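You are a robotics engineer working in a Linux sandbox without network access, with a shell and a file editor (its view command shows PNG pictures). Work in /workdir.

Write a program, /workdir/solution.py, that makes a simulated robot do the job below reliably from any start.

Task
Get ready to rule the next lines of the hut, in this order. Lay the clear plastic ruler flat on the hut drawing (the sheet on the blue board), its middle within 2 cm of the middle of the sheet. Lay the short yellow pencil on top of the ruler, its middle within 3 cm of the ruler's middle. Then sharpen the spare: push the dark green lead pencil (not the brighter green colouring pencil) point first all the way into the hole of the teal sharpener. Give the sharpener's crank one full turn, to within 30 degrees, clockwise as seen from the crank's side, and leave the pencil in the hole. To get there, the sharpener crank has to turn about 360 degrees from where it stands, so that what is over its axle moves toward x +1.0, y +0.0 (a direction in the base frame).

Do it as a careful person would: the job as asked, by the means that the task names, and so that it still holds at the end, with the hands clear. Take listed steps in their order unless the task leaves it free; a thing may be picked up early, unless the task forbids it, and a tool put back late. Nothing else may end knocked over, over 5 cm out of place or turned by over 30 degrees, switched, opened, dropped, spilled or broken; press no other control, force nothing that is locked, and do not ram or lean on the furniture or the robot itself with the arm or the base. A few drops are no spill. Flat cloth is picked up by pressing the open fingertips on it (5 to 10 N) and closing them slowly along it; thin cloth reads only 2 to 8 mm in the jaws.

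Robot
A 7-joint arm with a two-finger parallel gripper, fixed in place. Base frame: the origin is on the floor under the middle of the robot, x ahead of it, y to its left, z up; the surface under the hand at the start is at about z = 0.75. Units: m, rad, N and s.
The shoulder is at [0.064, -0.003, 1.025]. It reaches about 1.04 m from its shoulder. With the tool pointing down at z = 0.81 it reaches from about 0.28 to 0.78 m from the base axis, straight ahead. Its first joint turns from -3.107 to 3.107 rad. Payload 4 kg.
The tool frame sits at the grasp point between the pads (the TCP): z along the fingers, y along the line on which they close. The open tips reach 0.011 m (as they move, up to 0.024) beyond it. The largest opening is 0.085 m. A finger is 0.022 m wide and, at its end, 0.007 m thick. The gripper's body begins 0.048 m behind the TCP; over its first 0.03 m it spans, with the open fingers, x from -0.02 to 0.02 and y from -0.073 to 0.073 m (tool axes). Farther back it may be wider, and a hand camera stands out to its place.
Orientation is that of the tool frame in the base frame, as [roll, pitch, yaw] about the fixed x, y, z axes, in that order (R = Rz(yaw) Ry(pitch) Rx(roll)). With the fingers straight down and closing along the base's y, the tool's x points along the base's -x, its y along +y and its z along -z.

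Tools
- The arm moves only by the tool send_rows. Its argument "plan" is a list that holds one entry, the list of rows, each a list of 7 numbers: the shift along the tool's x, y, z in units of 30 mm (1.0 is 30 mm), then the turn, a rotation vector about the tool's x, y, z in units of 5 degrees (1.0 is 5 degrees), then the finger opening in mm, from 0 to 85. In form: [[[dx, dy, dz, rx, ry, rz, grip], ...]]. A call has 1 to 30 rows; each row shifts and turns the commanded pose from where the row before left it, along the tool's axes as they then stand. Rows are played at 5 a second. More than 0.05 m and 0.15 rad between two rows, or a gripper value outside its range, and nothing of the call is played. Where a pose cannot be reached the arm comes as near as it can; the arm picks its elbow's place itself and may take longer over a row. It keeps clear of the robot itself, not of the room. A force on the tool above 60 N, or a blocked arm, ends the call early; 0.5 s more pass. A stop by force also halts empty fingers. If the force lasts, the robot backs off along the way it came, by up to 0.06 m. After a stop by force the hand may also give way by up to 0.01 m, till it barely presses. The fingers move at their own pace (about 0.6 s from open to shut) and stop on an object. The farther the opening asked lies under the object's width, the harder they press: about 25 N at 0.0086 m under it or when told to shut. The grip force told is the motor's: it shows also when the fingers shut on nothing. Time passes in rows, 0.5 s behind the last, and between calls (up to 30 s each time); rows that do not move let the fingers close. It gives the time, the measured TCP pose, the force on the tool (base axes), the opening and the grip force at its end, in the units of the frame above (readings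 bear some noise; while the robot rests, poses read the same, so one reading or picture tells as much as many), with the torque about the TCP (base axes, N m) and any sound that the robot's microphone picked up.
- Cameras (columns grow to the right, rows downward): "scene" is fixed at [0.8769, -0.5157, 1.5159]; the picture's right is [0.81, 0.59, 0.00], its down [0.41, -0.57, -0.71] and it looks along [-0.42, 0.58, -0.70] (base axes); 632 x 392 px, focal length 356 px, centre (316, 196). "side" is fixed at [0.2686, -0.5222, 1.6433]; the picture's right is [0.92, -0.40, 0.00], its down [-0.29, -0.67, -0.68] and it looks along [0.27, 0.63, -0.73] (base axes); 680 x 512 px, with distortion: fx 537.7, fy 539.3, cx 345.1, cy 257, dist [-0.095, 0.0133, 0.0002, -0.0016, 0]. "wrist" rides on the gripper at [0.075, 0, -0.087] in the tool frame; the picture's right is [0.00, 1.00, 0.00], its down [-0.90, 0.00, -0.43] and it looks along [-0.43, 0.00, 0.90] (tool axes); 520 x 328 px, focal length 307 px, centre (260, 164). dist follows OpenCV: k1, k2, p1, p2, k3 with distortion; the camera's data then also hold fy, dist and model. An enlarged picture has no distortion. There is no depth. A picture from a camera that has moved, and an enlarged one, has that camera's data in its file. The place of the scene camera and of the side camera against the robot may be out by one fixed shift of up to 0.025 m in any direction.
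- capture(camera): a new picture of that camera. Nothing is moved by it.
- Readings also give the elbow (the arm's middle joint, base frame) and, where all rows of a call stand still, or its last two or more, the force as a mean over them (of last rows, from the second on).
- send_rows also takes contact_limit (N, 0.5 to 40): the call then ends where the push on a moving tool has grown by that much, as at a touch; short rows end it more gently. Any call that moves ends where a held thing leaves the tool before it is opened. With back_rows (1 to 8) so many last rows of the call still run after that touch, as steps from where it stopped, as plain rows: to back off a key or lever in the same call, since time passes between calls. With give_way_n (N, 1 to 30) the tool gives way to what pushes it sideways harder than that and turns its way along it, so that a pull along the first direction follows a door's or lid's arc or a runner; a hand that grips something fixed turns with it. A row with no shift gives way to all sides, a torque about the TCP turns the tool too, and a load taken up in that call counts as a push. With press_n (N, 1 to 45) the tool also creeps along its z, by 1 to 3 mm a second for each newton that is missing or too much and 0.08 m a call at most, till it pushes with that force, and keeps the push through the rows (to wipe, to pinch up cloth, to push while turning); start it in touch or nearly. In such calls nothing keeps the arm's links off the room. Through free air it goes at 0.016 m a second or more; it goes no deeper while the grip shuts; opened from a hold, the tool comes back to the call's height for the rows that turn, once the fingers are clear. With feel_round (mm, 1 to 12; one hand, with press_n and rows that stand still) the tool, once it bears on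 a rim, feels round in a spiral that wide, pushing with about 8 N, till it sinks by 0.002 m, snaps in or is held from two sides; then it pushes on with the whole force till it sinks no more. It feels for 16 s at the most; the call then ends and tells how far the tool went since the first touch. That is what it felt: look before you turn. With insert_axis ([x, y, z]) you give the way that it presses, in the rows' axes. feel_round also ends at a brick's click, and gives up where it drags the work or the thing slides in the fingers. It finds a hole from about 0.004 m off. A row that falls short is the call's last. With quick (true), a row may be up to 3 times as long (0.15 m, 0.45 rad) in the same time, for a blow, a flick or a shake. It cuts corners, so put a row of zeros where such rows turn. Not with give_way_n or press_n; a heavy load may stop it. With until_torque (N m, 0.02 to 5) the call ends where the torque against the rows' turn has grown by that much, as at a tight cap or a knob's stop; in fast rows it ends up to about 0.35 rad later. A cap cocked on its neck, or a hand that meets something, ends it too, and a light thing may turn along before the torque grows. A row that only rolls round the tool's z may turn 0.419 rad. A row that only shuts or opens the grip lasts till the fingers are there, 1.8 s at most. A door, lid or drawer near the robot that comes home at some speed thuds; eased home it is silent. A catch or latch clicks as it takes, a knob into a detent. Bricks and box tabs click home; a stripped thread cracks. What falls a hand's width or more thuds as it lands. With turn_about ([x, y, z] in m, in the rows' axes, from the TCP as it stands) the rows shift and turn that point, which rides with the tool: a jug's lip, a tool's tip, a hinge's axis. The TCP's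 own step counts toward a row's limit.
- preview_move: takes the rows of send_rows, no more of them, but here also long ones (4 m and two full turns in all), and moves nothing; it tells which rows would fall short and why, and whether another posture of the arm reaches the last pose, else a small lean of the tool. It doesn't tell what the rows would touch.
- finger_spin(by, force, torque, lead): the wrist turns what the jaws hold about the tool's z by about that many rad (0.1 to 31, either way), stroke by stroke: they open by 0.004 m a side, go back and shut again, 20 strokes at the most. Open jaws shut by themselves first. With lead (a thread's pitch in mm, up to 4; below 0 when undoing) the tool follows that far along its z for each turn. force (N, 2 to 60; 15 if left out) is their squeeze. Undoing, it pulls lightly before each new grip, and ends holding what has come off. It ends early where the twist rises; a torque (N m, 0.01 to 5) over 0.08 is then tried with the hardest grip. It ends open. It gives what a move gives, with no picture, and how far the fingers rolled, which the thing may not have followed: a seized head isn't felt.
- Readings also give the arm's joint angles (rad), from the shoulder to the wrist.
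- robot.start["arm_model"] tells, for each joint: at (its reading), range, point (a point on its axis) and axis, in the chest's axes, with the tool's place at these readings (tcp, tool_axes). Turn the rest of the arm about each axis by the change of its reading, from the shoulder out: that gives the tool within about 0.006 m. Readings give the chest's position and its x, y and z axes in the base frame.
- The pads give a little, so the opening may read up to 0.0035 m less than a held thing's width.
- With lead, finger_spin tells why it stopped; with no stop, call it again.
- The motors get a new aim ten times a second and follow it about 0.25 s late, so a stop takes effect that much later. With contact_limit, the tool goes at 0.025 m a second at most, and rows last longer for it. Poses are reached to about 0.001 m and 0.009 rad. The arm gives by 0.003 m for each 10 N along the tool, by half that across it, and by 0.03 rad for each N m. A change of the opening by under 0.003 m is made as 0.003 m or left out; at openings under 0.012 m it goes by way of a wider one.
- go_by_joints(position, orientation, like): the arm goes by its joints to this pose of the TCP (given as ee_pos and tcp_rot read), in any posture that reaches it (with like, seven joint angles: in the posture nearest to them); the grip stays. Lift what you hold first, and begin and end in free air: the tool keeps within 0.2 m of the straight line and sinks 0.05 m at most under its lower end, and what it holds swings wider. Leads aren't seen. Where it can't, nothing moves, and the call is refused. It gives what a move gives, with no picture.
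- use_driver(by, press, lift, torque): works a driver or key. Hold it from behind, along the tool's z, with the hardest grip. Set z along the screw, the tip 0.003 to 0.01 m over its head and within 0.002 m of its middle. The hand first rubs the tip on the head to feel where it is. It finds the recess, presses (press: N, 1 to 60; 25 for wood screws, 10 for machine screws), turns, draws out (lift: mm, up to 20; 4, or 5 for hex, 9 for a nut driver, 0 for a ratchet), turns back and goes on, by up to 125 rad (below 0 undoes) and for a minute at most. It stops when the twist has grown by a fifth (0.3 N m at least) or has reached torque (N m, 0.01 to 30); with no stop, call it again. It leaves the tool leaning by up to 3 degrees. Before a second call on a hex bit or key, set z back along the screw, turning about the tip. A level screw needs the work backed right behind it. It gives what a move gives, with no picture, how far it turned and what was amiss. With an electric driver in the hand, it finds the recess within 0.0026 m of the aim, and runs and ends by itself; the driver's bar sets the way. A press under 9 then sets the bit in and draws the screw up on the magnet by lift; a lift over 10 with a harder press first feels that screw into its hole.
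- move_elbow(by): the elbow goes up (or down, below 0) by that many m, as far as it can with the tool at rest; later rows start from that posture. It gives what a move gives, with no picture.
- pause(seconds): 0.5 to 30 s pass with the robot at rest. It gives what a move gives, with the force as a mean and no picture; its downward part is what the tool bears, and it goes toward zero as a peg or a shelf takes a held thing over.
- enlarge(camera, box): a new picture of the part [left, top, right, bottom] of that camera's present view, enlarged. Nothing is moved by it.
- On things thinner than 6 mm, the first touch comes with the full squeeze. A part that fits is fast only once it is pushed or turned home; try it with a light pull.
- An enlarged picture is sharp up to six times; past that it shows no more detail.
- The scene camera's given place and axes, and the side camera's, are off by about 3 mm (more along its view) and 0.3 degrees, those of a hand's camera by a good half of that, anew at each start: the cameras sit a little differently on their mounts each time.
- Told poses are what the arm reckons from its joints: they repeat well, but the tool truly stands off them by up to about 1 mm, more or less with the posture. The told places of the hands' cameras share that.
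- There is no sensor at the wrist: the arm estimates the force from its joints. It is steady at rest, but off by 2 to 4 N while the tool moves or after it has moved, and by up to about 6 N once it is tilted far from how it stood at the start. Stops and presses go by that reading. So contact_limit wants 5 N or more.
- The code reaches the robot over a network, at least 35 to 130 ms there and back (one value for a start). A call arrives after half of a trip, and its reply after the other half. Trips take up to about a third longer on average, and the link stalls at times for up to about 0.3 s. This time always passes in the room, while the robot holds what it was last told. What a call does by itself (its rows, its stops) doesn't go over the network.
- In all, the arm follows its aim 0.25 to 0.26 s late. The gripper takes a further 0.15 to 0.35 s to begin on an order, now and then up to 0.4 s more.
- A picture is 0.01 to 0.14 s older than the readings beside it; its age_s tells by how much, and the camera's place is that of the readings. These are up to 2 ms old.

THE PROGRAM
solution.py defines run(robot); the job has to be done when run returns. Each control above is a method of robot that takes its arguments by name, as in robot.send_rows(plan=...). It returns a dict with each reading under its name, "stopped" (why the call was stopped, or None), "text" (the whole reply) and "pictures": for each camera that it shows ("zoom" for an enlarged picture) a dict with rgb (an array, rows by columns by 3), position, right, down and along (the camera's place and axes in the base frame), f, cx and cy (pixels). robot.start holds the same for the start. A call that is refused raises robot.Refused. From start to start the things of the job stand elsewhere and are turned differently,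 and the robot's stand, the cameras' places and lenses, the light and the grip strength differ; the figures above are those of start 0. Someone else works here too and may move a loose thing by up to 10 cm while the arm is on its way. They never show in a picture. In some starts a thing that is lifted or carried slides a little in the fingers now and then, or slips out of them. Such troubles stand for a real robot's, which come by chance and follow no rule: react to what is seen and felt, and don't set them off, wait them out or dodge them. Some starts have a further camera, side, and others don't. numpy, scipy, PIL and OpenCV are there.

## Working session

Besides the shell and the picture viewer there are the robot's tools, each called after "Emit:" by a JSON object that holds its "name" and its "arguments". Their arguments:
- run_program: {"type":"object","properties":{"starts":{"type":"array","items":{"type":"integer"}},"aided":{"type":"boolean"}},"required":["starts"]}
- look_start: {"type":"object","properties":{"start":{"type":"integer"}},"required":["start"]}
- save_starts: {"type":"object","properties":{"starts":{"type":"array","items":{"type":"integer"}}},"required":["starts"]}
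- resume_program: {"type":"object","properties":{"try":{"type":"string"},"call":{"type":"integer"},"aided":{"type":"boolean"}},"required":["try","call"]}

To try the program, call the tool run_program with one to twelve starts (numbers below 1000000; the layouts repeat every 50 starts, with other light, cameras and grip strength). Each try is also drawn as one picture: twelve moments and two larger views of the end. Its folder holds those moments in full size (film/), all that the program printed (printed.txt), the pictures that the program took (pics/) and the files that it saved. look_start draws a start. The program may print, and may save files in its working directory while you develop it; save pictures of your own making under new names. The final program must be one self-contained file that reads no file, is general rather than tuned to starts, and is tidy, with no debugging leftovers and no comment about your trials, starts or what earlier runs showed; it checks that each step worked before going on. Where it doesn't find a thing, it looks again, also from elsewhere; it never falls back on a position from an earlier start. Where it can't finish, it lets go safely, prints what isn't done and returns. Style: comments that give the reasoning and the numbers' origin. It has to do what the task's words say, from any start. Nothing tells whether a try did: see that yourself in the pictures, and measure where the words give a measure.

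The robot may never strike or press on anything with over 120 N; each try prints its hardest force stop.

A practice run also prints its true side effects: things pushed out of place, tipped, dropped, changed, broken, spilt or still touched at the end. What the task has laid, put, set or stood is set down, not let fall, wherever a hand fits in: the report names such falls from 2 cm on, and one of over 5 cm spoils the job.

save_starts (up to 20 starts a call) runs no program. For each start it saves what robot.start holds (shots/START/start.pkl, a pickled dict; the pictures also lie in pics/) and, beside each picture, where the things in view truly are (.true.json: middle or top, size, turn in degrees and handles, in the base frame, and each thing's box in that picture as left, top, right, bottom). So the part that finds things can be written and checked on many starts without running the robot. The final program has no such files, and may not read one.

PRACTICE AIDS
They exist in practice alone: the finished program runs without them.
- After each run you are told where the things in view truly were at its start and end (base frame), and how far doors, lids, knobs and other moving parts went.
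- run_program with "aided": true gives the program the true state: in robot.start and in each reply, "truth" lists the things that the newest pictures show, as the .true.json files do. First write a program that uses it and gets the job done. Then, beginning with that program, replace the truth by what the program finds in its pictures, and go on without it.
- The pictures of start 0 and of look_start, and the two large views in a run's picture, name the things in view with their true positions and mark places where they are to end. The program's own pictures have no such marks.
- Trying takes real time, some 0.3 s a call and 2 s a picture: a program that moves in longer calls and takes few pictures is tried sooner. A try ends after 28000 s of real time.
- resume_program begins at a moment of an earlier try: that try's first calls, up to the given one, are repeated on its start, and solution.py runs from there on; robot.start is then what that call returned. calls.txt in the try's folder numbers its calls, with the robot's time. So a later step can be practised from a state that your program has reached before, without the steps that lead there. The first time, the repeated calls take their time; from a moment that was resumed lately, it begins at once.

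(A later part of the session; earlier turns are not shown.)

Emit:
{"name": "run_program", "arguments": {"starts": [426442,82424,214012,103792,397739,925259,902521,928677,632297,956079,970735,820505]}}

```text
start 426442: the program ran to its end; ended at 271 s after 156 calls; force stops 0; side effects: none; picture: runs/077_start426442/film.png
truly, at the start (base frame, m): clear ruler middle [0.391, 0.276, 0.751], turned 0.0 degrees; green writing pad top [0.61, 0.498, 0.763], turned -90.0 degrees; short yellow pencil middle [0.258, 0.527, 0.754], turned -90.0 degrees; green soft lead pencil middle [0.413, 0.16, 0.754], turned 85.0 degrees; hole of the pencil sharpener top [0.6, -0.196, 0.824], turned -90.0 degrees; sharpener crank middle [0.6, -0.247, 0.8], turned to 0.0 degrees (shut 0.0, open 360.0)
truly, at the end (base frame, m): clear ruler middle [0.604, 0.5, 0.764], turned -2.0 degrees; green writing pad top [0.61, 0.498, 0.763], turned -90.0 degrees; short yellow pencil middle [0.612, 0.499, 0.768], turned -1.0 degrees; green soft lead pencil middle [0.6, -0.121, 0.821], turned -89.0 degrees; hole of the pencil sharpener top [0.6, -0.196, 0.824], turned -90.0 degrees; sharpener crank middle [0.599, -0.247, 0.8], turned to 362.0 degrees (shut 0.0, open 360.0); long set square middle [0.549, -0.066, 0.751], turned -86.0 degrees; shavings drawer middle [0.6, -0.186, 0.768], slid to 0.0 (shut 0.0, open 0.05); even-sided set square middle [0.633, 0.064, 0.751], turned -86.0 degrees; green wax crayon middle [0.783, -0.086, 0.759], turned 0.0 degrees; red wax crayon middle [0.783, -0.04, 0.759], turned -2.0 degrees; yellow wax crayon middle [0.787, -0.063, 0.759], turned 2.0 degrees; blue wax crayon middle [0.787, -0.109, 0.759], turned -2.0 degrees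; brown wax crayon middle [0.783, -0.132, 0.759], turned 2.0 degrees; orange crayon tray middle [0.785, -0.1, 0.757], turned -90.0 degrees; pink wax crayon middle [0.787, -0.155, 0.759], turned 0.0 degrees
truly, parts that move: sharpener crank turns from 0 (shut) to 360 (open) degrees: 0 at the start, -2.7 to 362.6 on the way, 362 at the end; lamp shade turns from -50 (shut) to 50 (open) degrees: -0 at the start, -0 to -0 on the way, -0 at the end; shavings drawer slides from 0 (shut) to 50 (open) mm: 0 at the start, 0 to 0 on the way, 0 at the end; ink pad lid turns from 0 (shut) to 170 (open) degrees: 170 at the start, 170 to 170 on the way, 170 at the end
Done. The ruler lies 1 mm from the sheet's middle and the yellow pencil 0 mm from the ruler's; the green pencil is all the way in and the crank has turned 363 degrees.

start 82424: the program ran to its end; ended at 282 s after 162 calls; force stops 0; side effects: none; picture: runs/077_start82424/film.png
truly, at the start (base frame, m): clear ruler middle [0.445, 0.334, 0.751], turned 0.0 degrees; green writing pad top [0.66, 0.648, 0.763], turned -90.0 degrees; short yellow pencil middle [0.354, 0.644, 0.754], turned -90.0 degrees; green soft lead pencil middle [0.283, 0.321, 0.754], turned 121.0 degrees; hole of the pencil sharpener top [0.65, -0.046, 0.824], turned -90.0 degrees; sharpener crank middle [0.65, -0.097, 0.8], turned to 0.0 degrees (shut 0.0, open 360.0); shavings drawer middle [0.65, -0.036, 0.768], slid to 0.0 (shut 0.0, open 0.05); long set square middle [0.599, 0.084, 0.751], turned -86.0 degrees
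truly, at the end (base frame, m): clear ruler middle [0.656, 0.654, 0.764], turned 48.0 degrees; green writing pad top [0.66, 0.648, 0.763], turned -90.0 degrees; short yellow pencil middle [0.65, 0.651, 0.768], turned -134.0 degrees; green soft lead pencil middle [0.65, 0.029, 0.821], turned -90.0 degrees; hole of the pencil sharpener top [0.65, -0.046, 0.824], turned -90.0 degrees; sharpener crank middle [0.648, -0.097, 0.8], turned to 364.9 degrees (shut 0.0, open 360.0); long set square middle [0.599, 0.084, 0.751], turned -86.0 degrees; shavings drawer middle [0.65, -0.036, 0.768], slid to 0.0 (shut 0.0, open 0.05); even-sided set square middle [0.683, 0.214, 0.751], turned -86.0 degrees; green wax crayon middle [0.833, 0.064, 0.759], turned 0.0 degrees; brown wax crayon middle [0.833, 0.018, 0.759], turned 2.0 degrees; blue wax crayon middle [0.837, 0.041, 0.759], turned -2.0 degrees; yellow wax crayon middle [0.837, 0.087, 0.759], turned 2.0 degrees; red wax crayon middle [0.833, 0.11, 0.759], turned -2.0 degrees; pink wax crayon middle [0.837, -0.005, 0.759], turned 0.0 degrees; orange crayon tray middle [0.835, 0.05, 0.757], turned -90.0 degrees
truly, parts that move: sharpener crank turns from 0 (shut) to 360 (open) degrees: 0 at the start, 0 to 364.9 on the way, 364.9 at the end; shavings drawer slides from 0 (shut) to 50 (open) mm: 0 at the start, 0 to 0 on the way, 0 at the end; ink pad lid turns from 0 (shut) to 170 (open) degrees: 170 at the start, 170 to 170 on the way, 170 at the end; lamp shade turns from -50 (shut) to 50 (open) degrees: -0 at the start, -0 to -0 on the way, -0 at the end
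Done. The ruler lies 3 mm from the sheet's middle and the yellow pencil 3 mm from the ruler's; the green pencil is all the way in and the crank has turned 363 degrees.

start 214012: the program ran to its end; ended at 254 s after 142 calls; force stops 0; side effects: none; picture: runs/077_start214012/film.png
truly, at the start (base frame, m): clear ruler middle [0.605, -0.035, 0.751], turned -45.0 degrees; green writing pad top [0.924, -0.008, 0.763], turned -135.0 degrees; short yellow pencil middle [0.87, 0.241, 0.754], turned -135.0 degrees; green soft lead pencil middle [0.417, -0.163, 0.754], turned 137.0 degrees; hole of the pencil sharpener top [0.427, -0.492, 0.824], turned -135.0 degrees; sharpener crank middle [0.391, -0.528, 0.8], turned to 0.0 degrees (shut 0.0, open 360.0); long set square middle [0.483, -0.364, 0.751], turned -131.0 degrees; shavings drawer middle [0.434, -0.485, 0.768], slid to 0.0 (shut 0.0, open 0.05); even-sided set square middle [0.635, -0.331, 0.751], turned -131.0 degrees; red wax crayon middle [0.667, -0.511, 0.759], turned -47.0 degrees; green wax crayon middle [0.634, -0.544, 0.759], turned -45.0 degrees; protractor middle [0.731, -0.24, 0.751], turned -143.0 degrees; yellow wax crayon middle [0.653, -0.53, 0.759], turned -43.0 degrees; red coloured pencil middle [0.745, -0.365, 0.758], turned 44.0 degrees; white eraser middle [0.689, -0.131, 0.756], turned -110.0 degrees; blue wax crayon middle [0.621, -0.563, 0.759], turned -47.0 degrees
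truly, at the end (base frame, m): clear ruler middle [0.923, -0.001, 0.764], turned 0.0 degrees; green writing pad top [0.924, -0.008, 0.763], turned -135.0 degrees; short yellow pencil middle [0.919, -0.001, 0.768], turned 177.0 degrees; green soft lead pencil middle [0.48, -0.439, 0.821], turned -134.0 degrees; hole of the pencil sharpener top [0.427, -0.492, 0.824], turned -135.0 degrees; sharpener crank middle [0.389, -0.526, 0.8], turned to 365.9 degrees (shut 0.0, open 360.0); long set square middle [0.483, -0.364, 0.751], turned -131.0 degrees; shavings drawer middle [0.434, -0.485, 0.768], slid to 0.0 (shut 0.0, open 0.05); even-sided set square middle [0.635, -0.331, 0.751], turned -131.0 degrees; green wax crayon middle [0.634, -0.544, 0.759], turned -45.0 degrees; brown wax crayon middle [0.602, -0.576, 0.759], turned -43.0 degrees; red wax crayon middle [0.667, -0.511, 0.759], turned -47.0 degrees; blue wax crayon middle [0.621, -0.563, 0.759], turned -47.0 degrees; yellow wax crayon middle [0.653, -0.53, 0.759], turned -43.0 degrees; orange crayon tray middle [0.626, -0.555, 0.757], turned -135.0 degrees; pink wax crayon middle [0.588, -0.595, 0.759], turned -45.0 degrees
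truly, parts that move: sharpener crank turns from 0 (shut) to 360 (open) degrees: 0 at the start, 0 to 365.9 on the way, 365.9 at the end; shavings drawer slides from 0 (shut) to 50 (open) mm: 0 at the start, 0 to 0 on the way, 0 at the end; lamp shade turns from -50 (shut) to 50 (open) degrees: -0 at the start, -0 to -0 on the way, -0 at the end; ink pad lid turns from 0 (shut) to 170 (open) degrees: 170 at the start, 170 to 170 on the way, 170 at the end; watercolour box lid turns from 0 (shut) to 115 (open) degrees: 115 at the start, 115 to 115 on the way, 115 at the end
Done. The ruler lies 1 mm from the sheet's middle and the yellow pencil 5 mm from the ruler's; the green pencil is all the way in and the crank has turned 363 degrees.

start 103792: the program ran to its end; ended at 273 s after 157 calls; force stops 0; side effects: none; picture: runs/077_start103792/film.png
truly, at the start (base frame, m): clear ruler middle [0.391, 0.276, 0.751], turned 0.0 degrees; green writing pad top [0.61, 0.498, 0.763], turned -90.0 degrees; short yellow pencil middle [0.258, 0.527, 0.754], turned -90.0 degrees; green soft lead pencil middle [0.413, 0.16, 0.754], turned 85.0 degrees; hole of the pencil sharpener top [0.6, -0.196, 0.824], turned -90.0 degrees; sharpener crank middle [0.6, -0.247, 0.8], turned to 0.0 degrees (shut 0.0, open 360.0); white eraser middle [0.53, 0.245, 0.756], turned -65.0 degrees; lamp shade middle [0.634, 0.542, 1.272], turned to -0.0 degrees (shut -50.0, open 50.0); drawing of the hut middle [0.605, 0.5, 0.763], its own corners [[0.71, 0.351, 0.763], [0.71, 0.648, 0.763], [0.5, 0.648, 0.763], [0.5, 0.351, 0.763]], 100% lying open; green writing pad middle [0.61, 0.498, 0.761], turned 93.0 degrees
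truly, at the end (base frame, m): clear ruler middle [0.603, 0.498, 0.764], turned 0.0 degrees; green writing pad top [0.61, 0.498, 0.763], turned -90.0 degrees; short yellow pencil middle [0.606, 0.5, 0.768], turned 0.0 degrees; green soft lead pencil middle [0.6, -0.121, 0.821], turned -90.0 degrees; hole of the pencil sharpener top [0.6, -0.196, 0.824], turned -90.0 degrees; sharpener crank middle [0.599, -0.247, 0.8], turned to 362.9 degrees (shut 0.0, open 360.0); long set square middle [0.549, -0.066, 0.751], turned -86.0 degrees; shavings drawer middle [0.6, -0.186, 0.768], slid to 0.0 (shut 0.0, open 0.05); even-sided set square middle [0.633, 0.064, 0.751], turned -86.0 degrees; green wax crayon middle [0.783, -0.086, 0.759], turned 0.0 degrees; red wax crayon middle [0.783, -0.04, 0.759], turned -2.0 degrees; yellow wax crayon middle [0.787, -0.063, 0.759], turned 2.0 degrees; blue wax crayon middle [0.787, -0.109, 0.759], turned -2.0 degrees; brown wax crayon middle [0.783, -0.132, 0.759], turned 2.0 degrees; orange crayon tray middle [0.785, -0.1, 0.757], turned -90.0 degrees; pink wax crayon middle [0.787, -0.155, 0.759], turned 0.0 degrees
truly, parts that move: sharpener crank turns from 0 (shut) to 360 (open) degrees: 0 at the start, -0.7 to 362.9 on the way, 362.9 at the end; lamp shade turns from -50 (shut) to 50 (open) degrees: -0 at the start, -0 to -0 on the way, -0 at the end; shavings drawer slides from 0 (shut) to 50 (open) mm: 0 at the start, 0 to 0 on the way, 0 at the end; ink pad lid turns from 0 (shut) to 170 (open) degrees: 170 at the start, 170 to 170 on the way, 170 at the end
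Done. The ruler lies 1 mm from the sheet's middle and the yellow pencil 5 mm from the ruler's; the green pencil is all the way in and the crank has turned 366 degrees.

start 397739: the program ran to its end; ended at 244 s after 140 calls; force stops 0; side effects: none; picture: runs/077_start397739/film.png
truly, at the start (base frame, m): clear ruler middle [0.399, 0.454, 0.751], turned 0.0 degrees; green writing pad top [0.61, 0.548, 0.763], turned -90.0 degrees; short yellow pencil middle [0.226, 0.737, 0.754], turned -90.0 degrees; green soft lead pencil middle [0.417, -0.059, 0.754], turned -154.0 degrees; hole of the pencil sharpener top [0.6, -0.146, 0.824], turned -90.0 degrees; sharpener crank middle [0.6, -0.197, 0.8], turned to 0.0 degrees (shut 0.0, open 360.0); long set square middle [0.549, -0.016, 0.751], turned -86.0 degrees
truly, at the end (base frame, m): clear ruler middle [0.606, 0.55, 0.764], turned 0.0 degrees; green writing pad top [0.61, 0.548, 0.763], turned -90.0 degrees; short yellow pencil middle [0.602, 0.551, 0.768], turned 180.0 degrees; green soft lead pencil middle [0.601, -0.071, 0.821], turned -91.0 degrees; hole of the pencil sharpener top [0.6, -0.146, 0.824], turned -90.0 degrees; sharpener crank middle [0.599, -0.197, 0.8], turned to 362.1 degrees (shut 0.0, open 360.0); long set square middle [0.549, -0.016, 0.751], turned -86.0 degrees; shavings drawer middle [0.6, -0.136, 0.768], slid to 0.0 (shut 0.0, open 0.05); even-sided set square middle [0.633, 0.115, 0.751], turned -86.0 degrees; green wax crayon middle [0.783, -0.036, 0.759], turned 0.0 degrees; red wax crayon middle [0.783, 0.01, 0.759], turned -2.0 degrees; yellow wax crayon middle [0.787, -0.013, 0.759], turned 2.0 degrees; brown wax crayon middle [0.783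, -0.082, 0.759], turned 2.0 degrees; blue wax crayon middle [0.787, -0.059, 0.759], turned -2.0 degrees; orange crayon tray middle [0.785, -0.05, 0.757], turned -90.0 degrees; pink wax crayon middle [0.787, -0.105, 0.759], turned 0.0 degrees
truly, parts that move: sharpener crank turns from 0 (shut) to 360 (open) degrees: 0 at the start, -1.1 to 362.1 on the way, 362.1 at the end; ink pad lid turns from 0 (shut) to 170 (open) degrees: 170 at the start, 170 to 170 on the way, 170 at the end; shavings drawer slides from 0 (shut) to 50 (open) mm: 0 at the start, 0 to 0 on the way, 0 at the end
Done. The ruler lies 1 mm from the sheet's middle and the yellow pencil 4 mm from the ruler's; the green pencil is all the way in and the crank has turned 360 degrees.

start 925259: the program ran to its end; ended at 231 s after 143 calls; force stops 0; side effects: none; picture: runs/077_start925259/film.png
truly, at the start (base frame, m): clear ruler middle [0.52, 0.061, 0.751], turned -45.0 degrees; green writing pad top [0.924, -0.008, 0.763], turned -135.0 degrees; short yellow pencil middle [0.718, 0.214, 0.754], turned -135.0 degrees; green soft lead pencil middle [0.442, -0.209, 0.754], turned -126.0 degrees; hole of the pencil sharpener top [0.427, -0.492, 0.824], turned -135.0 degrees; sharpener crank middle [0.391, -0.528, 0.8], turned to 0.0 degrees (shut 0.0, open 360.0); long set square middle [0.483, -0.364, 0.751], turned -131.0 degrees; white eraser middle [0.689, -0.131, 0.756], turned -110.0 degrees
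truly, at the end (base frame, m): clear ruler middle [0.921, -0.006, 0.764], turned -1.0 degrees; green writing pad top [0.924, -0.008, 0.763], turned -135.0 degrees; short yellow pencil middle [0.912, -0.007, 0.768], turned 179.0 degrees; green soft lead pencil middle [0.48, -0.439, 0.821], turned -134.0 degrees; hole of the pencil sharpener top [0.427, -0.492, 0.824], turned -135.0 degrees; sharpener crank middle [0.39, -0.527, 0.8], turned to 365.0 degrees (shut 0.0, open 360.0); long set square middle [0.483, -0.364, 0.751], turned -131.0 degrees; shavings drawer middle [0.434, -0.485, 0.768], slid to 0.0 (shut 0.0, open 0.05); even-sided set square middle [0.635, -0.331, 0.751], turned -131.0 degrees; green wax crayon middle [0.634, -0.544, 0.759], turned -45.0 degrees; brown wax crayon middle [0.602, -0.576, 0.759], turned -43.0 degrees; blue wax crayon middle [0.621, -0.563, 0.759], turned -47.0 degrees; red wax crayon middle [0.667, -0.511, 0.759], turned -47.0 degrees; yellow wax crayon middle [0.653, -0.53, 0.759], turned -43.0 degrees; orange crayon tray middle [0.626, -0.555, 0.757], turned -135.0 degrees; pink wax crayon middle [0.588, -0.595, 0.759], turned -45.0 degrees
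truly, parts that move: sharpener crank turns from 0 (shut) to 360 (open) degrees: 0 at the start, 0 to 365 on the way, 365 at the end; right table drawer slides from 0 (shut) to 320 (open) mm: 0 at the start, 0 to 0 on the way, 0 at the end; shavings drawer slides from 0 (shut) to 50 (open) mm: 0 at the start, 0 to 0 on the way, 0 at the end; lamp shade turns from -50 (shut) to 50 (open) degrees: -0 at the start, -0 to -0 on the way, -0 at the end; ink pad lid turns from 0 (shut) to 170 (open) degrees: 170 at the start, 170 to 170 on the way, 170 at the end; left table drawer slides from 0 (shut) to 320 (open) mm: 0 at the start, 0 to 0 on the way, 0 at the end
Done. The ruler lies 4 mm from the sheet's middle and the yellow pencil 2 mm from the ruler's; the green pencil is all the way in and the crank has turned 366 degrees.

start 902521: the program ran to its end; ended at 237 s after 139 calls; force stops 0; side effects: none; picture: runs/077_start902521/film.png
truly, at the start (base frame, m): clear ruler middle [0.313, 0.172, 0.751], turned 0.0 degrees; green writing pad top [0.66, 0.498, 0.763], turned -90.0 degrees; short yellow pencil middle [0.352, 0.49, 0.754], turned -90.0 degrees; green soft lead pencil middle [0.429, -0.123, 0.754], turned 161.0 degrees; hole of the pencil sharpener top [0.65, -0.196, 0.824], turned -90.0 degrees; sharpener crank middle [0.65, -0.247, 0.8], turned to 0.0 degrees (shut 0.0, open 360.0)
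truly, at the end (base frame, m): clear ruler middle [0.653, 0.501, 0.764], turned 1.0 degrees; green writing pad top [0.66, 0.498, 0.763], turned -90.0 degrees; short yellow pencil middle [0.66, 0.502, 0.768], turned 1.0 degrees; green soft lead pencil middle [0.65, -0.121, 0.821], turned -90.0 degrees; hole of the pencil sharpener top [0.65, -0.196, 0.824], turned -90.0 degrees; sharpener crank middle [0.646, -0.247, 0.8], turned to 368.6 degrees (shut 0.0, open 360.0); long set square middle [0.599, -0.066, 0.751], turned -86.0 degrees; shavings drawer middle [0.65, -0.186, 0.768], slid to 0.0 (shut 0.0, open 0.05); even-sided set square middle [0.683, 0.064, 0.751], turned -86.0 degrees; green wax crayon middle [0.833, -0.086, 0.759], turned 0.0 degrees; red wax crayon middle [0.833, -0.04, 0.759], turned -2.0 degrees; yellow wax crayon middle [0.837, -0.063, 0.759], turned 2.0 degrees; blue wax crayon middle [0.837, -0.109, 0.759], turned -2.0 degrees; brown wax crayon middle [0.833, -0.132, 0.759], turned 2.0 degrees; orange crayon tray middle [0.835, -0.1, 0.757], turned -90.0 degrees; pink wax crayon middle [0.837, -0.155, 0.759], turned 0.0 degrees
truly, parts that move: sharpener crank turns from 0 (shut) to 360 (open) degrees: 0 at the start, 0 to 368.6 on the way, 368.6 at the end; lamp shade turns from -50 (shut) to 50 (open) degrees: -0 at the start, -0 to -0 on the way, -0 at the end; shavings drawer slides from 0 (shut) to 50 (open) mm: 0 at the start, 0 to 0 on the way, 0 at the end; ink pad lid turns from 0 (shut) to 170 (open) degrees: 170 at the start, 170 to 170 on the way, 170 at the end
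Done. The ruler lies 3 mm from the sheet's middle and the yellow pencil 1 mm from the ruler's; the green pencil is all the way in and the crank has turned 366 degrees.

start 928677: the program ran to its end; ended at 276 s after 159 calls; force stops 0; side effects: none; picture: runs/077_start928677/film.png
truly, at the start (base frame, m): clear ruler middle [0.336, 0.41, 0.751], turned 0.0 degrees; green writing pad top [0.61, 0.548, 0.763], turned -90.0 degrees; short yellow pencil middle [0.37, 0.633, 0.754], turned -90.0 degrees; green soft lead pencil middle [0.314, -0.003, 0.754], turned -165.0 degrees; hole of the pencil sharpener top [0.6, -0.146, 0.824], turned -90.0 degrees; sharpener crank middle [0.6, -0.197, 0.8], turned to 0.0 degrees (shut 0.0, open 360.0); long set square middle [0.549, -0.016, 0.751], turned -86.0 degrees; even-sided set square middle [0.633, 0.115, 0.751], turned -86.0 degrees; shavings drawer middle [0.6, -0.136, 0.768], slid to 0.0 (shut 0.0, open 0.05)
truly, at the end (base frame, m): clear ruler middle [0.606, 0.551, 0.764], turned 0.0 degrees; green writing pad top [0.61, 0.548, 0.763], turned -90.0 degrees; short yellow pencil middle [0.601, 0.552, 0.768], turned 180.0 degrees; green soft lead pencil middle [0.598, -0.05, 0.813], turned -88.0 degrees; hole of the pencil sharpener top [0.6, -0.146, 0.824], turned -90.0 degrees; sharpener crank middle [0.6, -0.197, 0.8], turned to 0.0 degrees (shut 0.0, open 360.0); shavings drawer middle [0.6, -0.136, 0.768], slid to 0.0 (shut 0.0, open 0.05); long set square middle [0.549, -0.016, 0.751], turned -86.0 degrees; green wax crayon middle [0.783, -0.036, 0.759], turned 0.0 degrees; brown wax crayon middle [0.783, -0.082, 0.759], turned 2.0 degrees; blue wax crayon middle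 [0.787, -0.059, 0.759], turned -2.0 degrees; yellow wax crayon middle [0.787, -0.013, 0.759], turned 2.0 degrees; pink wax crayon middle [0.787, -0.105, 0.759], turned 0.0 degrees; red wax crayon middle [0.783, 0.01, 0.759], turned -2.0 degrees; orange crayon tray middle [0.785, -0.05, 0.757], turned -90.0 degrees; even-sided set square middle [0.633, 0.115, 0.751], turned -86.0 degrees
truly, parts that move: sharpener crank turns from 0 (shut) to 360 (open) degrees: 0 at the start, 0 to 0 on the way, 0 at the end; shavings drawer slides from 0 (shut) to 50 (open) mm: 0 at the start, 0 to 0 on the way, 0 at the end; ink pad lid turns from 0 (shut) to 170 (open) degrees: 170 at the start, 170 to 170 on the way, 170 at the end; lamp shade turns from -50 (shut) to 50 (open) degrees: -0 at the start, -0 to -0 on the way, -0 at the end
Stopped: the fingers did not get hold of it. Not done: push the green pencil into the sharpener; turn the crank; check the ruler; check the yellow pencil; check the green pencil

start 632297: the program ran to its end; ended at 246 s after 143 calls; force stops 0; side effects: none; picture: runs/077_start632297/film.png
truly, at the start (base frame, m): clear ruler middle [0.366, 0.331, 0.751], turned 0.0 degrees; green writing pad top [0.66, 0.548, 0.763], turned -90.0 degrees; short yellow pencil middle [0.508, 0.368, 0.754], turned -90.0 degrees; green soft lead pencil middle [0.465, -0.092, 0.754], turned 68.0 degrees; hole of the pencil sharpener top [0.65, -0.146, 0.824], turned -90.0 degrees; sharpener crank middle [0.65, -0.197, 0.8], turned to 0.0 degrees (shut 0.0, open 360.0); white eraser middle [0.58, 0.295, 0.756], turned -65.0 degrees; long set square middle [0.599, -0.016, 0.751], turned -86.0 degrees; even-sided set square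 middle [0.683, 0.114, 0.751], turned -86.0 degrees; protractor middle [0.686, 0.247, 0.751], turned -98.0 degrees
truly, at the end (base frame, m): clear ruler middle [0.656, 0.55, 0.764], turned 0.0 degrees; green writing pad top [0.66, 0.548, 0.763], turned -90.0 degrees; short yellow pencil middle [0.655, 0.548, 0.768], turned -179.0 degrees; green soft lead pencil middle [0.65, -0.071, 0.821], turned -90.0 degrees; hole of the pencil sharpener top [0.65, -0.146, 0.824], turned -90.0 degrees; sharpener crank middle [0.648, -0.197, 0.8], turned to 364.6 degrees (shut 0.0, open 360.0); long set square middle [0.599, -0.016, 0.751], turned -86.0 degrees; shavings drawer middle [0.65, -0.136, 0.768], slid to 0.0 (shut 0.0, open 0.05); even-sided set square middle [0.683, 0.114, 0.751], turned -86.0 degrees; green wax crayon middle [0.833, -0.036, 0.759], turned 0.0 degrees; red wax crayon middle [0.833, 0.01, 0.759], turned -2.0 degrees; brown wax crayon middle [0.833, -0.082, 0.759], turned 2.0 degrees; yellow wax crayon middle [0.837, -0.013, 0.759], turned 2.0 degrees; blue wax crayon middle [0.837, -0.059, 0.759], turned -2.0 degrees; orange crayon tray middle [0.835, -0.05, 0.757], turned -90.0 degrees; pink wax crayon middle [0.837, -0.105, 0.759], turned 0.0 degrees
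truly, parts that move: sharpener crank turns from 0 (shut) to 360 (open) degrees: 0 at the start, 0 to 365.4 on the way, 364.6 at the end; shavings drawer slides from 0 (shut) to 50 (open) mm: 0 at the start, 0 to 0 on the way, 0 at the end; ink pad lid turns from 0 (shut) to 170 (open) degrees: 170 at the start, 170 to 170 on the way, 170 at the end; lamp shade turns from -50 (shut) to 50 (open) degrees: -0 at the start, -0 to -0 on the way, -0 at the end
Done. The ruler lies 2 mm from the sheet's middle and the yellow pencil 6 mm from the ruler's; the green pencil is all the way in and the crank has turned 363 degrees.

start 956079: the program ran to its end; ended at 253 s after 142 calls; force stops 0; side effects: none; picture: runs/077_start956079/film.png
truly, at the start (base frame, m): clear ruler middle [0.261, 0.444, 0.751], turned 0.0 degrees; green writing pad top [0.61, 0.548, 0.763], turned -90.0 degrees; short yellow pencil middle [0.435, 0.767, 0.754], turned -90.0 degrees; green soft lead pencil middle [0.42, 0.255, 0.754], turned 65.0 degrees; hole of the pencil sharpener top [0.6, -0.146, 0.824], turned -90.0 degrees; sharpener crank middle [0.6, -0.197, 0.8], turned to 0.0 degrees (shut 0.0, open 360.0); long set square middle [0.549, -0.016, 0.751], turned -86.0 degrees; even-sided set square middle [0.633, 0.114, 0.751], turned -86.0 degrees; shavings drawer middle [0.6, -0.136, 0.768], slid to 0.0 (shut 0.0, open 0.05); white eraser middle [0.53, 0.295, 0.756], turned -65.0 degrees; protractor middle [0.636, 0.247, 0.751], turned -98.0 degrees; red coloured pencil middle [0.735, 0.169, 0.758], turned 89.0 degrees; orange coloured pencil middle [0.754, 0.162, 0.758], turned 90.0 degrees; red wax crayon middle [0.783, 0.01, 0.759], turned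 -2.0 degrees; yellow wax crayon middle [0.787, -0.013, 0.759], turned 2.0 degrees; green wax crayon middle [0.783, -0.036, 0.759], turned 0.0 degrees
truly, at the end (base frame, m): clear ruler middle [0.608, 0.548, 0.764], turned 1.0 degrees; green writing pad top [0.61, 0.548, 0.763], turned -90.0 degrees; short yellow pencil middle [0.606, 0.545, 0.768], turned -178.0 degrees; green soft lead pencil middle [0.599, -0.071, 0.821], turned -89.0 degrees; hole of the pencil sharpener top [0.6, -0.146, 0.824], turned -90.0 degrees; sharpener crank middle [0.597, -0.197, 0.8], turned to 367.1 degrees (shut 0.0, open 360.0); long set square middle [0.549, -0.016, 0.751], turned -86.0 degrees; shavings drawer middle [0.6, -0.136, 0.768], slid to 0.0 (shut 0.0, open 0.05); even-sided set square middle [0.633, 0.114, 0.751], turned -86.0 degrees; green wax crayon middle [0.783, -0.036, 0.759], turned 0.0 degrees; red wax crayon middle [0.783, 0.01, 0.759], turned -2.0 degrees; brown wax crayon middle [0.783, -0.082, 0.759], turned 2.0 degrees; yellow wax crayon middle [0.787, -0.013, 0.759], turned 2.0 degrees; blue wax crayon middle [0.787, -0.059, 0.759], turned -2.0 degrees; orange crayon tray middle [0.785, -0.05, 0.757], turned -90.0 degrees; pink wax crayon middle [0.787, -0.105, 0.759], turned 0.0 degrees
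truly, parts that move: sharpener crank turns from 0 (shut) to 360 (open) degrees: 0 at the start, 0 to 367.1 on the way, 367.1 at the end; shavings drawer slides from 0 (shut) to 50 (open) mm: 0 at the start, 0 to 0 on the way, 0 at the end; ink pad lid turns from 0 (shut) to 170 (open) degrees: 170 at the start, 170 to 170 on the way, 170 at the end; lamp shade turns from -50 (shut) to 50 (open) degrees: -0 at the start, -0 to -0 on the way, -0 at the end; watercolour box lid turns from 0 (shut) to 115 (open) degrees: 115 at the start, 115 to 115 on the way, 115 at the end
Done. The ruler lies 4 mm from the sheet's middle and the yellow pencil 5 mm from the ruler's; the green pencil is all the way in and the crank has turned 366 degrees.

start 970735: the program ran to its end; ended at 247 s after 140 calls; force stops 0; side effects: none; picture: runs/077_start970735/film.png
truly, at the start (base frame, m): clear ruler middle [0.356, 0.226, 0.751], turned 0.0 degrees; green writing pad top [0.61, 0.498, 0.763], turned -90.0 degrees; short yellow pencil middle [0.463, 0.472, 0.754], turned -90.0 degrees; green soft lead pencil middle [0.492, 0.111, 0.754], turned 68.0 degrees; hole of the pencil sharpener top [0.6, -0.196, 0.824], turned -90.0 degrees; sharpener crank middle [0.6, -0.247, 0.8], turned to 0.0 degrees (shut 0.0, open 360.0); long set square middle [0.549, -0.066, 0.751], turned -86.0 degrees; shavings drawer middle [0.6, -0.186, 0.768], slid to 0.0 (shut 0.0, open 0.05); even-sided set square middle [0.633, 0.064, 0.751], turned -86.0 degrees
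truly, at the end (base frame, m): clear ruler middle [0.607, 0.5, 0.764], turned -1.0 degrees; green writing pad top [0.61, 0.498, 0.763], turned -90.0 degrees; short yellow pencil middle [0.615, 0.505, 0.768], turned -1.0 degrees; green soft lead pencil middle [0.6, -0.121, 0.821], turned -89.0 degrees; hole of the pencil sharpener top [0.6, -0.196, 0.824], turned -90.0 degrees; sharpener crank middle [0.598, -0.247, 0.8], turned to 365.7 degrees (shut 0.0, open 360.0); long set square middle [0.549, -0.066, 0.751], turned -86.0 degrees; shavings drawer middle [0.6, -0.186, 0.768], slid to 0.0 (shut 0.0, open 0.05); even-sided set square middle [0.633, 0.064, 0.751], turned -86.0 degrees; green wax crayon middle [0.783, -0.086, 0.759], turned 0.0 degrees; red wax crayon middle [0.783, -0.04, 0.759], turned -2.0 degrees; yellow wax crayon middle [0.787, -0.063, 0.759], turned 2.0 degrees; blue wax crayon middle [0.787, -0.109, 0.759], turned -2.0 degrees; brown wax crayon middle [0.783, -0.132, 0.759], turned 2.0 degrees; orange crayon tray middle [0.785, -0.1, 0.757], turned -90.0 degrees; pink wax crayon middle [0.787, -0.155, 0.759], turned 0.0 degrees
truly, parts that move: sharpener crank turns from 0 (shut) to 360 (open) degrees: 0 at the start, 0 to 365.7 on the way, 365.7 at the end; shavings drawer slides from 0 (shut) to 50 (open) mm: 0 at the start, 0 to 0 on the way, 0 at the end; ink pad lid turns from 0 (shut) to 170 (open) degrees: 170 at the start, 170 to 170 on the way, 170 at the end
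Done. The ruler lies 4 mm from the sheet's middle and the yellow pencil 2 mm from the ruler's; the green pencil is all the way in and the crank has turned 366 degrees.

start 820505: the program ran to its end; ended at 247 s after 143 calls; force stops 0; side effects: none; picture: runs/077_start820505/film.png
truly, at the start (base frame, m): clear ruler middle [0.29, 0.124, 0.751], turned 0.0 degrees; green writing pad top [0.61, 0.448, 0.763], turned -90.0 degrees; short yellow pencil middle [0.283, 0.581, 0.754], turned -90.0 degrees; green soft lead pencil middle [0.467, 0.01, 0.754], turned 19.0 degrees; hole of the pencil sharpener top [0.6, -0.246, 0.824], turned -90.0 degrees; sharpener crank middle [0.6, -0.297, 0.8], turned to 0.0 degrees (shut 0.0, open 360.0); white eraser middle [0.53, 0.195, 0.756], turned -65.0 degrees; long set square middle [0.549, -0.116, 0.751], turned -86.0 degrees
truly, at the end (base frame, m): clear ruler middle [0.606, 0.448, 0.764], turned -1.0 degrees; green writing pad top [0.61, 0.448, 0.763], turned -90.0 degrees; short yellow pencil middle [0.603, 0.448, 0.768], turned -179.0 degrees; green soft lead pencil middle [0.599, -0.171, 0.821], turned -89.0 degrees; hole of the pencil sharpener top [0.6, -0.246, 0.824], turned -90.0 degrees; sharpener crank middle [0.598, -0.297, 0.8], turned to 363.5 degrees (shut 0.0, open 360.0); long set square middle [0.549, -0.116, 0.751], turned -86.0 degrees; shavings drawer middle [0.6, -0.236, 0.768], slid to 0.0 (shut 0.0, open 0.05); even-sided set square middle [0.633, 0.014, 0.751], turned -86.0 degrees; green wax crayon middle [0.783, -0.136, 0.759], turned 0.0 degrees; red wax crayon middle [0.783, -0.09, 0.759], turned -2.0 degrees; yellow wax crayon middle [0.787, -0.113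, 0.759], turned 2.0 degrees; blue wax crayon middle [0.787, -0.159, 0.759], turned -2.0 degrees; brown wax crayon middle [0.783, -0.182, 0.759], turned 2.0 degrees; orange crayon tray middle [0.785, -0.15, 0.757], turned -90.0 degrees; pink wax crayon middle [0.787, -0.205, 0.759], turned 0.0 degrees
truly, parts that move: sharpener crank turns from 0 (shut) to 360 (open) degrees: 0 at the start, 0 to 363.7 on the way, 363.5 at the end; shavings drawer slides from 0 (shut) to 50 (open) mm: 0 at the start, 0 to 0 on the way, 0 at the end; lamp shade turns from -50 (shut) to 50 (open) degrees: -0 at the start, -0 to -0 on the way, -0 at the end
Done. The ruler lies 2 mm from the sheet's middle and the yellow pencil 3 mm from the ruler's; the green pencil is all the way in and the crank has turned 366 degrees.
```

View /workdir/runs/077_start928677/film.png

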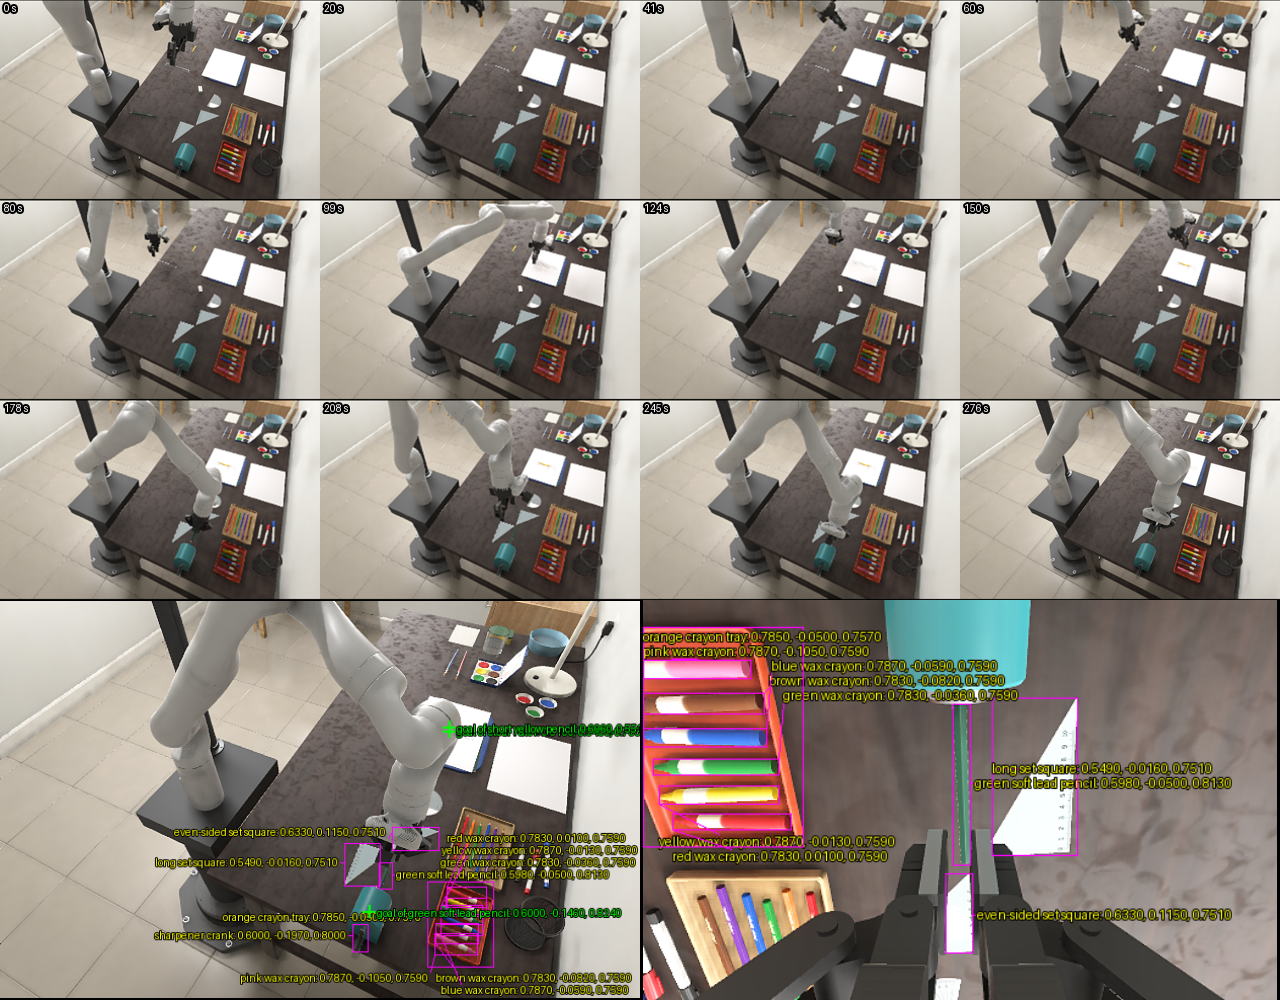

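```bash
cd /workdir && tail -50 runs/077_start928677/calls.txt; ls runs/077_start928677/pics | grep png | tail -30; ls src; cat mk.sh clean.sh; ls dev
```

```text
110 194.4 s enlarge
111 197.5 s send_rows
112 199.7 s send_rows
113 200.9 s send_rows
114 202.0 s send_rows
115 203.5 s send_rows
116 204.9 s send_rows
117 208.1 s send_rows
118 208.2 s enlarge
119 211.3 s send_rows
120 213.4 s send_rows
121 214.2 s send_rows
122 215.4 s send_rows
123 216.5 s send_rows
124 217.9 s send_rows
125 219.2 s send_rows
126 222.2 s send_rows
127 222.2 s enlarge
128 225.2 s send_rows
129 227.4 s send_rows
130 228.2 s send_rows
131 229.3 s send_rows
132 230.5 s send_rows
133 232.0 s send_rows
134 233.5 s send_rows
135 236.6 s send_rows
136 236.7 s enlarge
137 239.8 s send_rows
138 242.1 s send_rows
139 243.3 s send_rows
140 244.8 s send_rows
141 246.2 s send_rows
142 247.6 s send_rows
143 250.5 s send_rows
144 250.6 s enlarge
145 253.6 s send_rows
146 255.9 s send_rows
147 257.2 s send_rows
148 258.5 s send_rows
149 259.9 s send_rows
150 261.3 s send_rows
151 264.4 s send_rows
152 264.4 s enlarge
153 267.5 s send_rows
154 269.7 s send_rows
155 270.4 s send_rows
156 271.6 s send_rows
157 272.8 s send_rows
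158 274.3 s send_rows
159 275.6 s send_rows
021_zoom.png
023_zoom.png
025_zoom.png
028_zoom.png
031_zoom.png
033_zoom.png
036_zoom.png
039_zoom.png
043_zoom.png
047_zoom.png
054_zoom.png
058_zoom.png
075_zoom.png
077_zoom.png
080_zoom.png
084_zoom.png
094_zoom.png
103_zoom.png
105_zoom.png
108_zoom.png
110_zoom.png
112_zoom.png
115_zoom.png
129_zoom.png
136_zoom.png
146_zoom.png
156_zoom.png
166_zoom.png
175_zoom.png
184_zoom.png
a_head.py
b_see.py
c_see2.py
d_sharp.py
e_arm.py
f_job.py
z_spy.py
#!/bin/bash
cd /workdir; cat src/[a-z]_*.py > solution.py; python -m py_compile solution.py && wc -l solution.py
#!/bin/bash
cd /workdir; cat src/[a-y]_*.py | python -c "import sys; open('solution.py','w').write(sys.stdin.read().rstrip()+'\n')"; python -m py_compile solution.py && wc -l solution.py
cur.py
drift.py
e1.py
e10.py
e11.py
e12.py
e2.py
e3.py
e4.py
e5.py
e6.py
e7.py
e8.py
e9.py
ed.py
exp.sh
exp_head.py
fe.py
fe2.py
feel.py
inj_ruler.py
lib.py
off.py
per.py
plan_mc.py
plan_test.py
pt.py
ra.py
replay_plan.py
seq.py
v1.py
x1.py
x2.py
x3.py
x4.py
x5.py
x6.py
x7.py
yel.py
```

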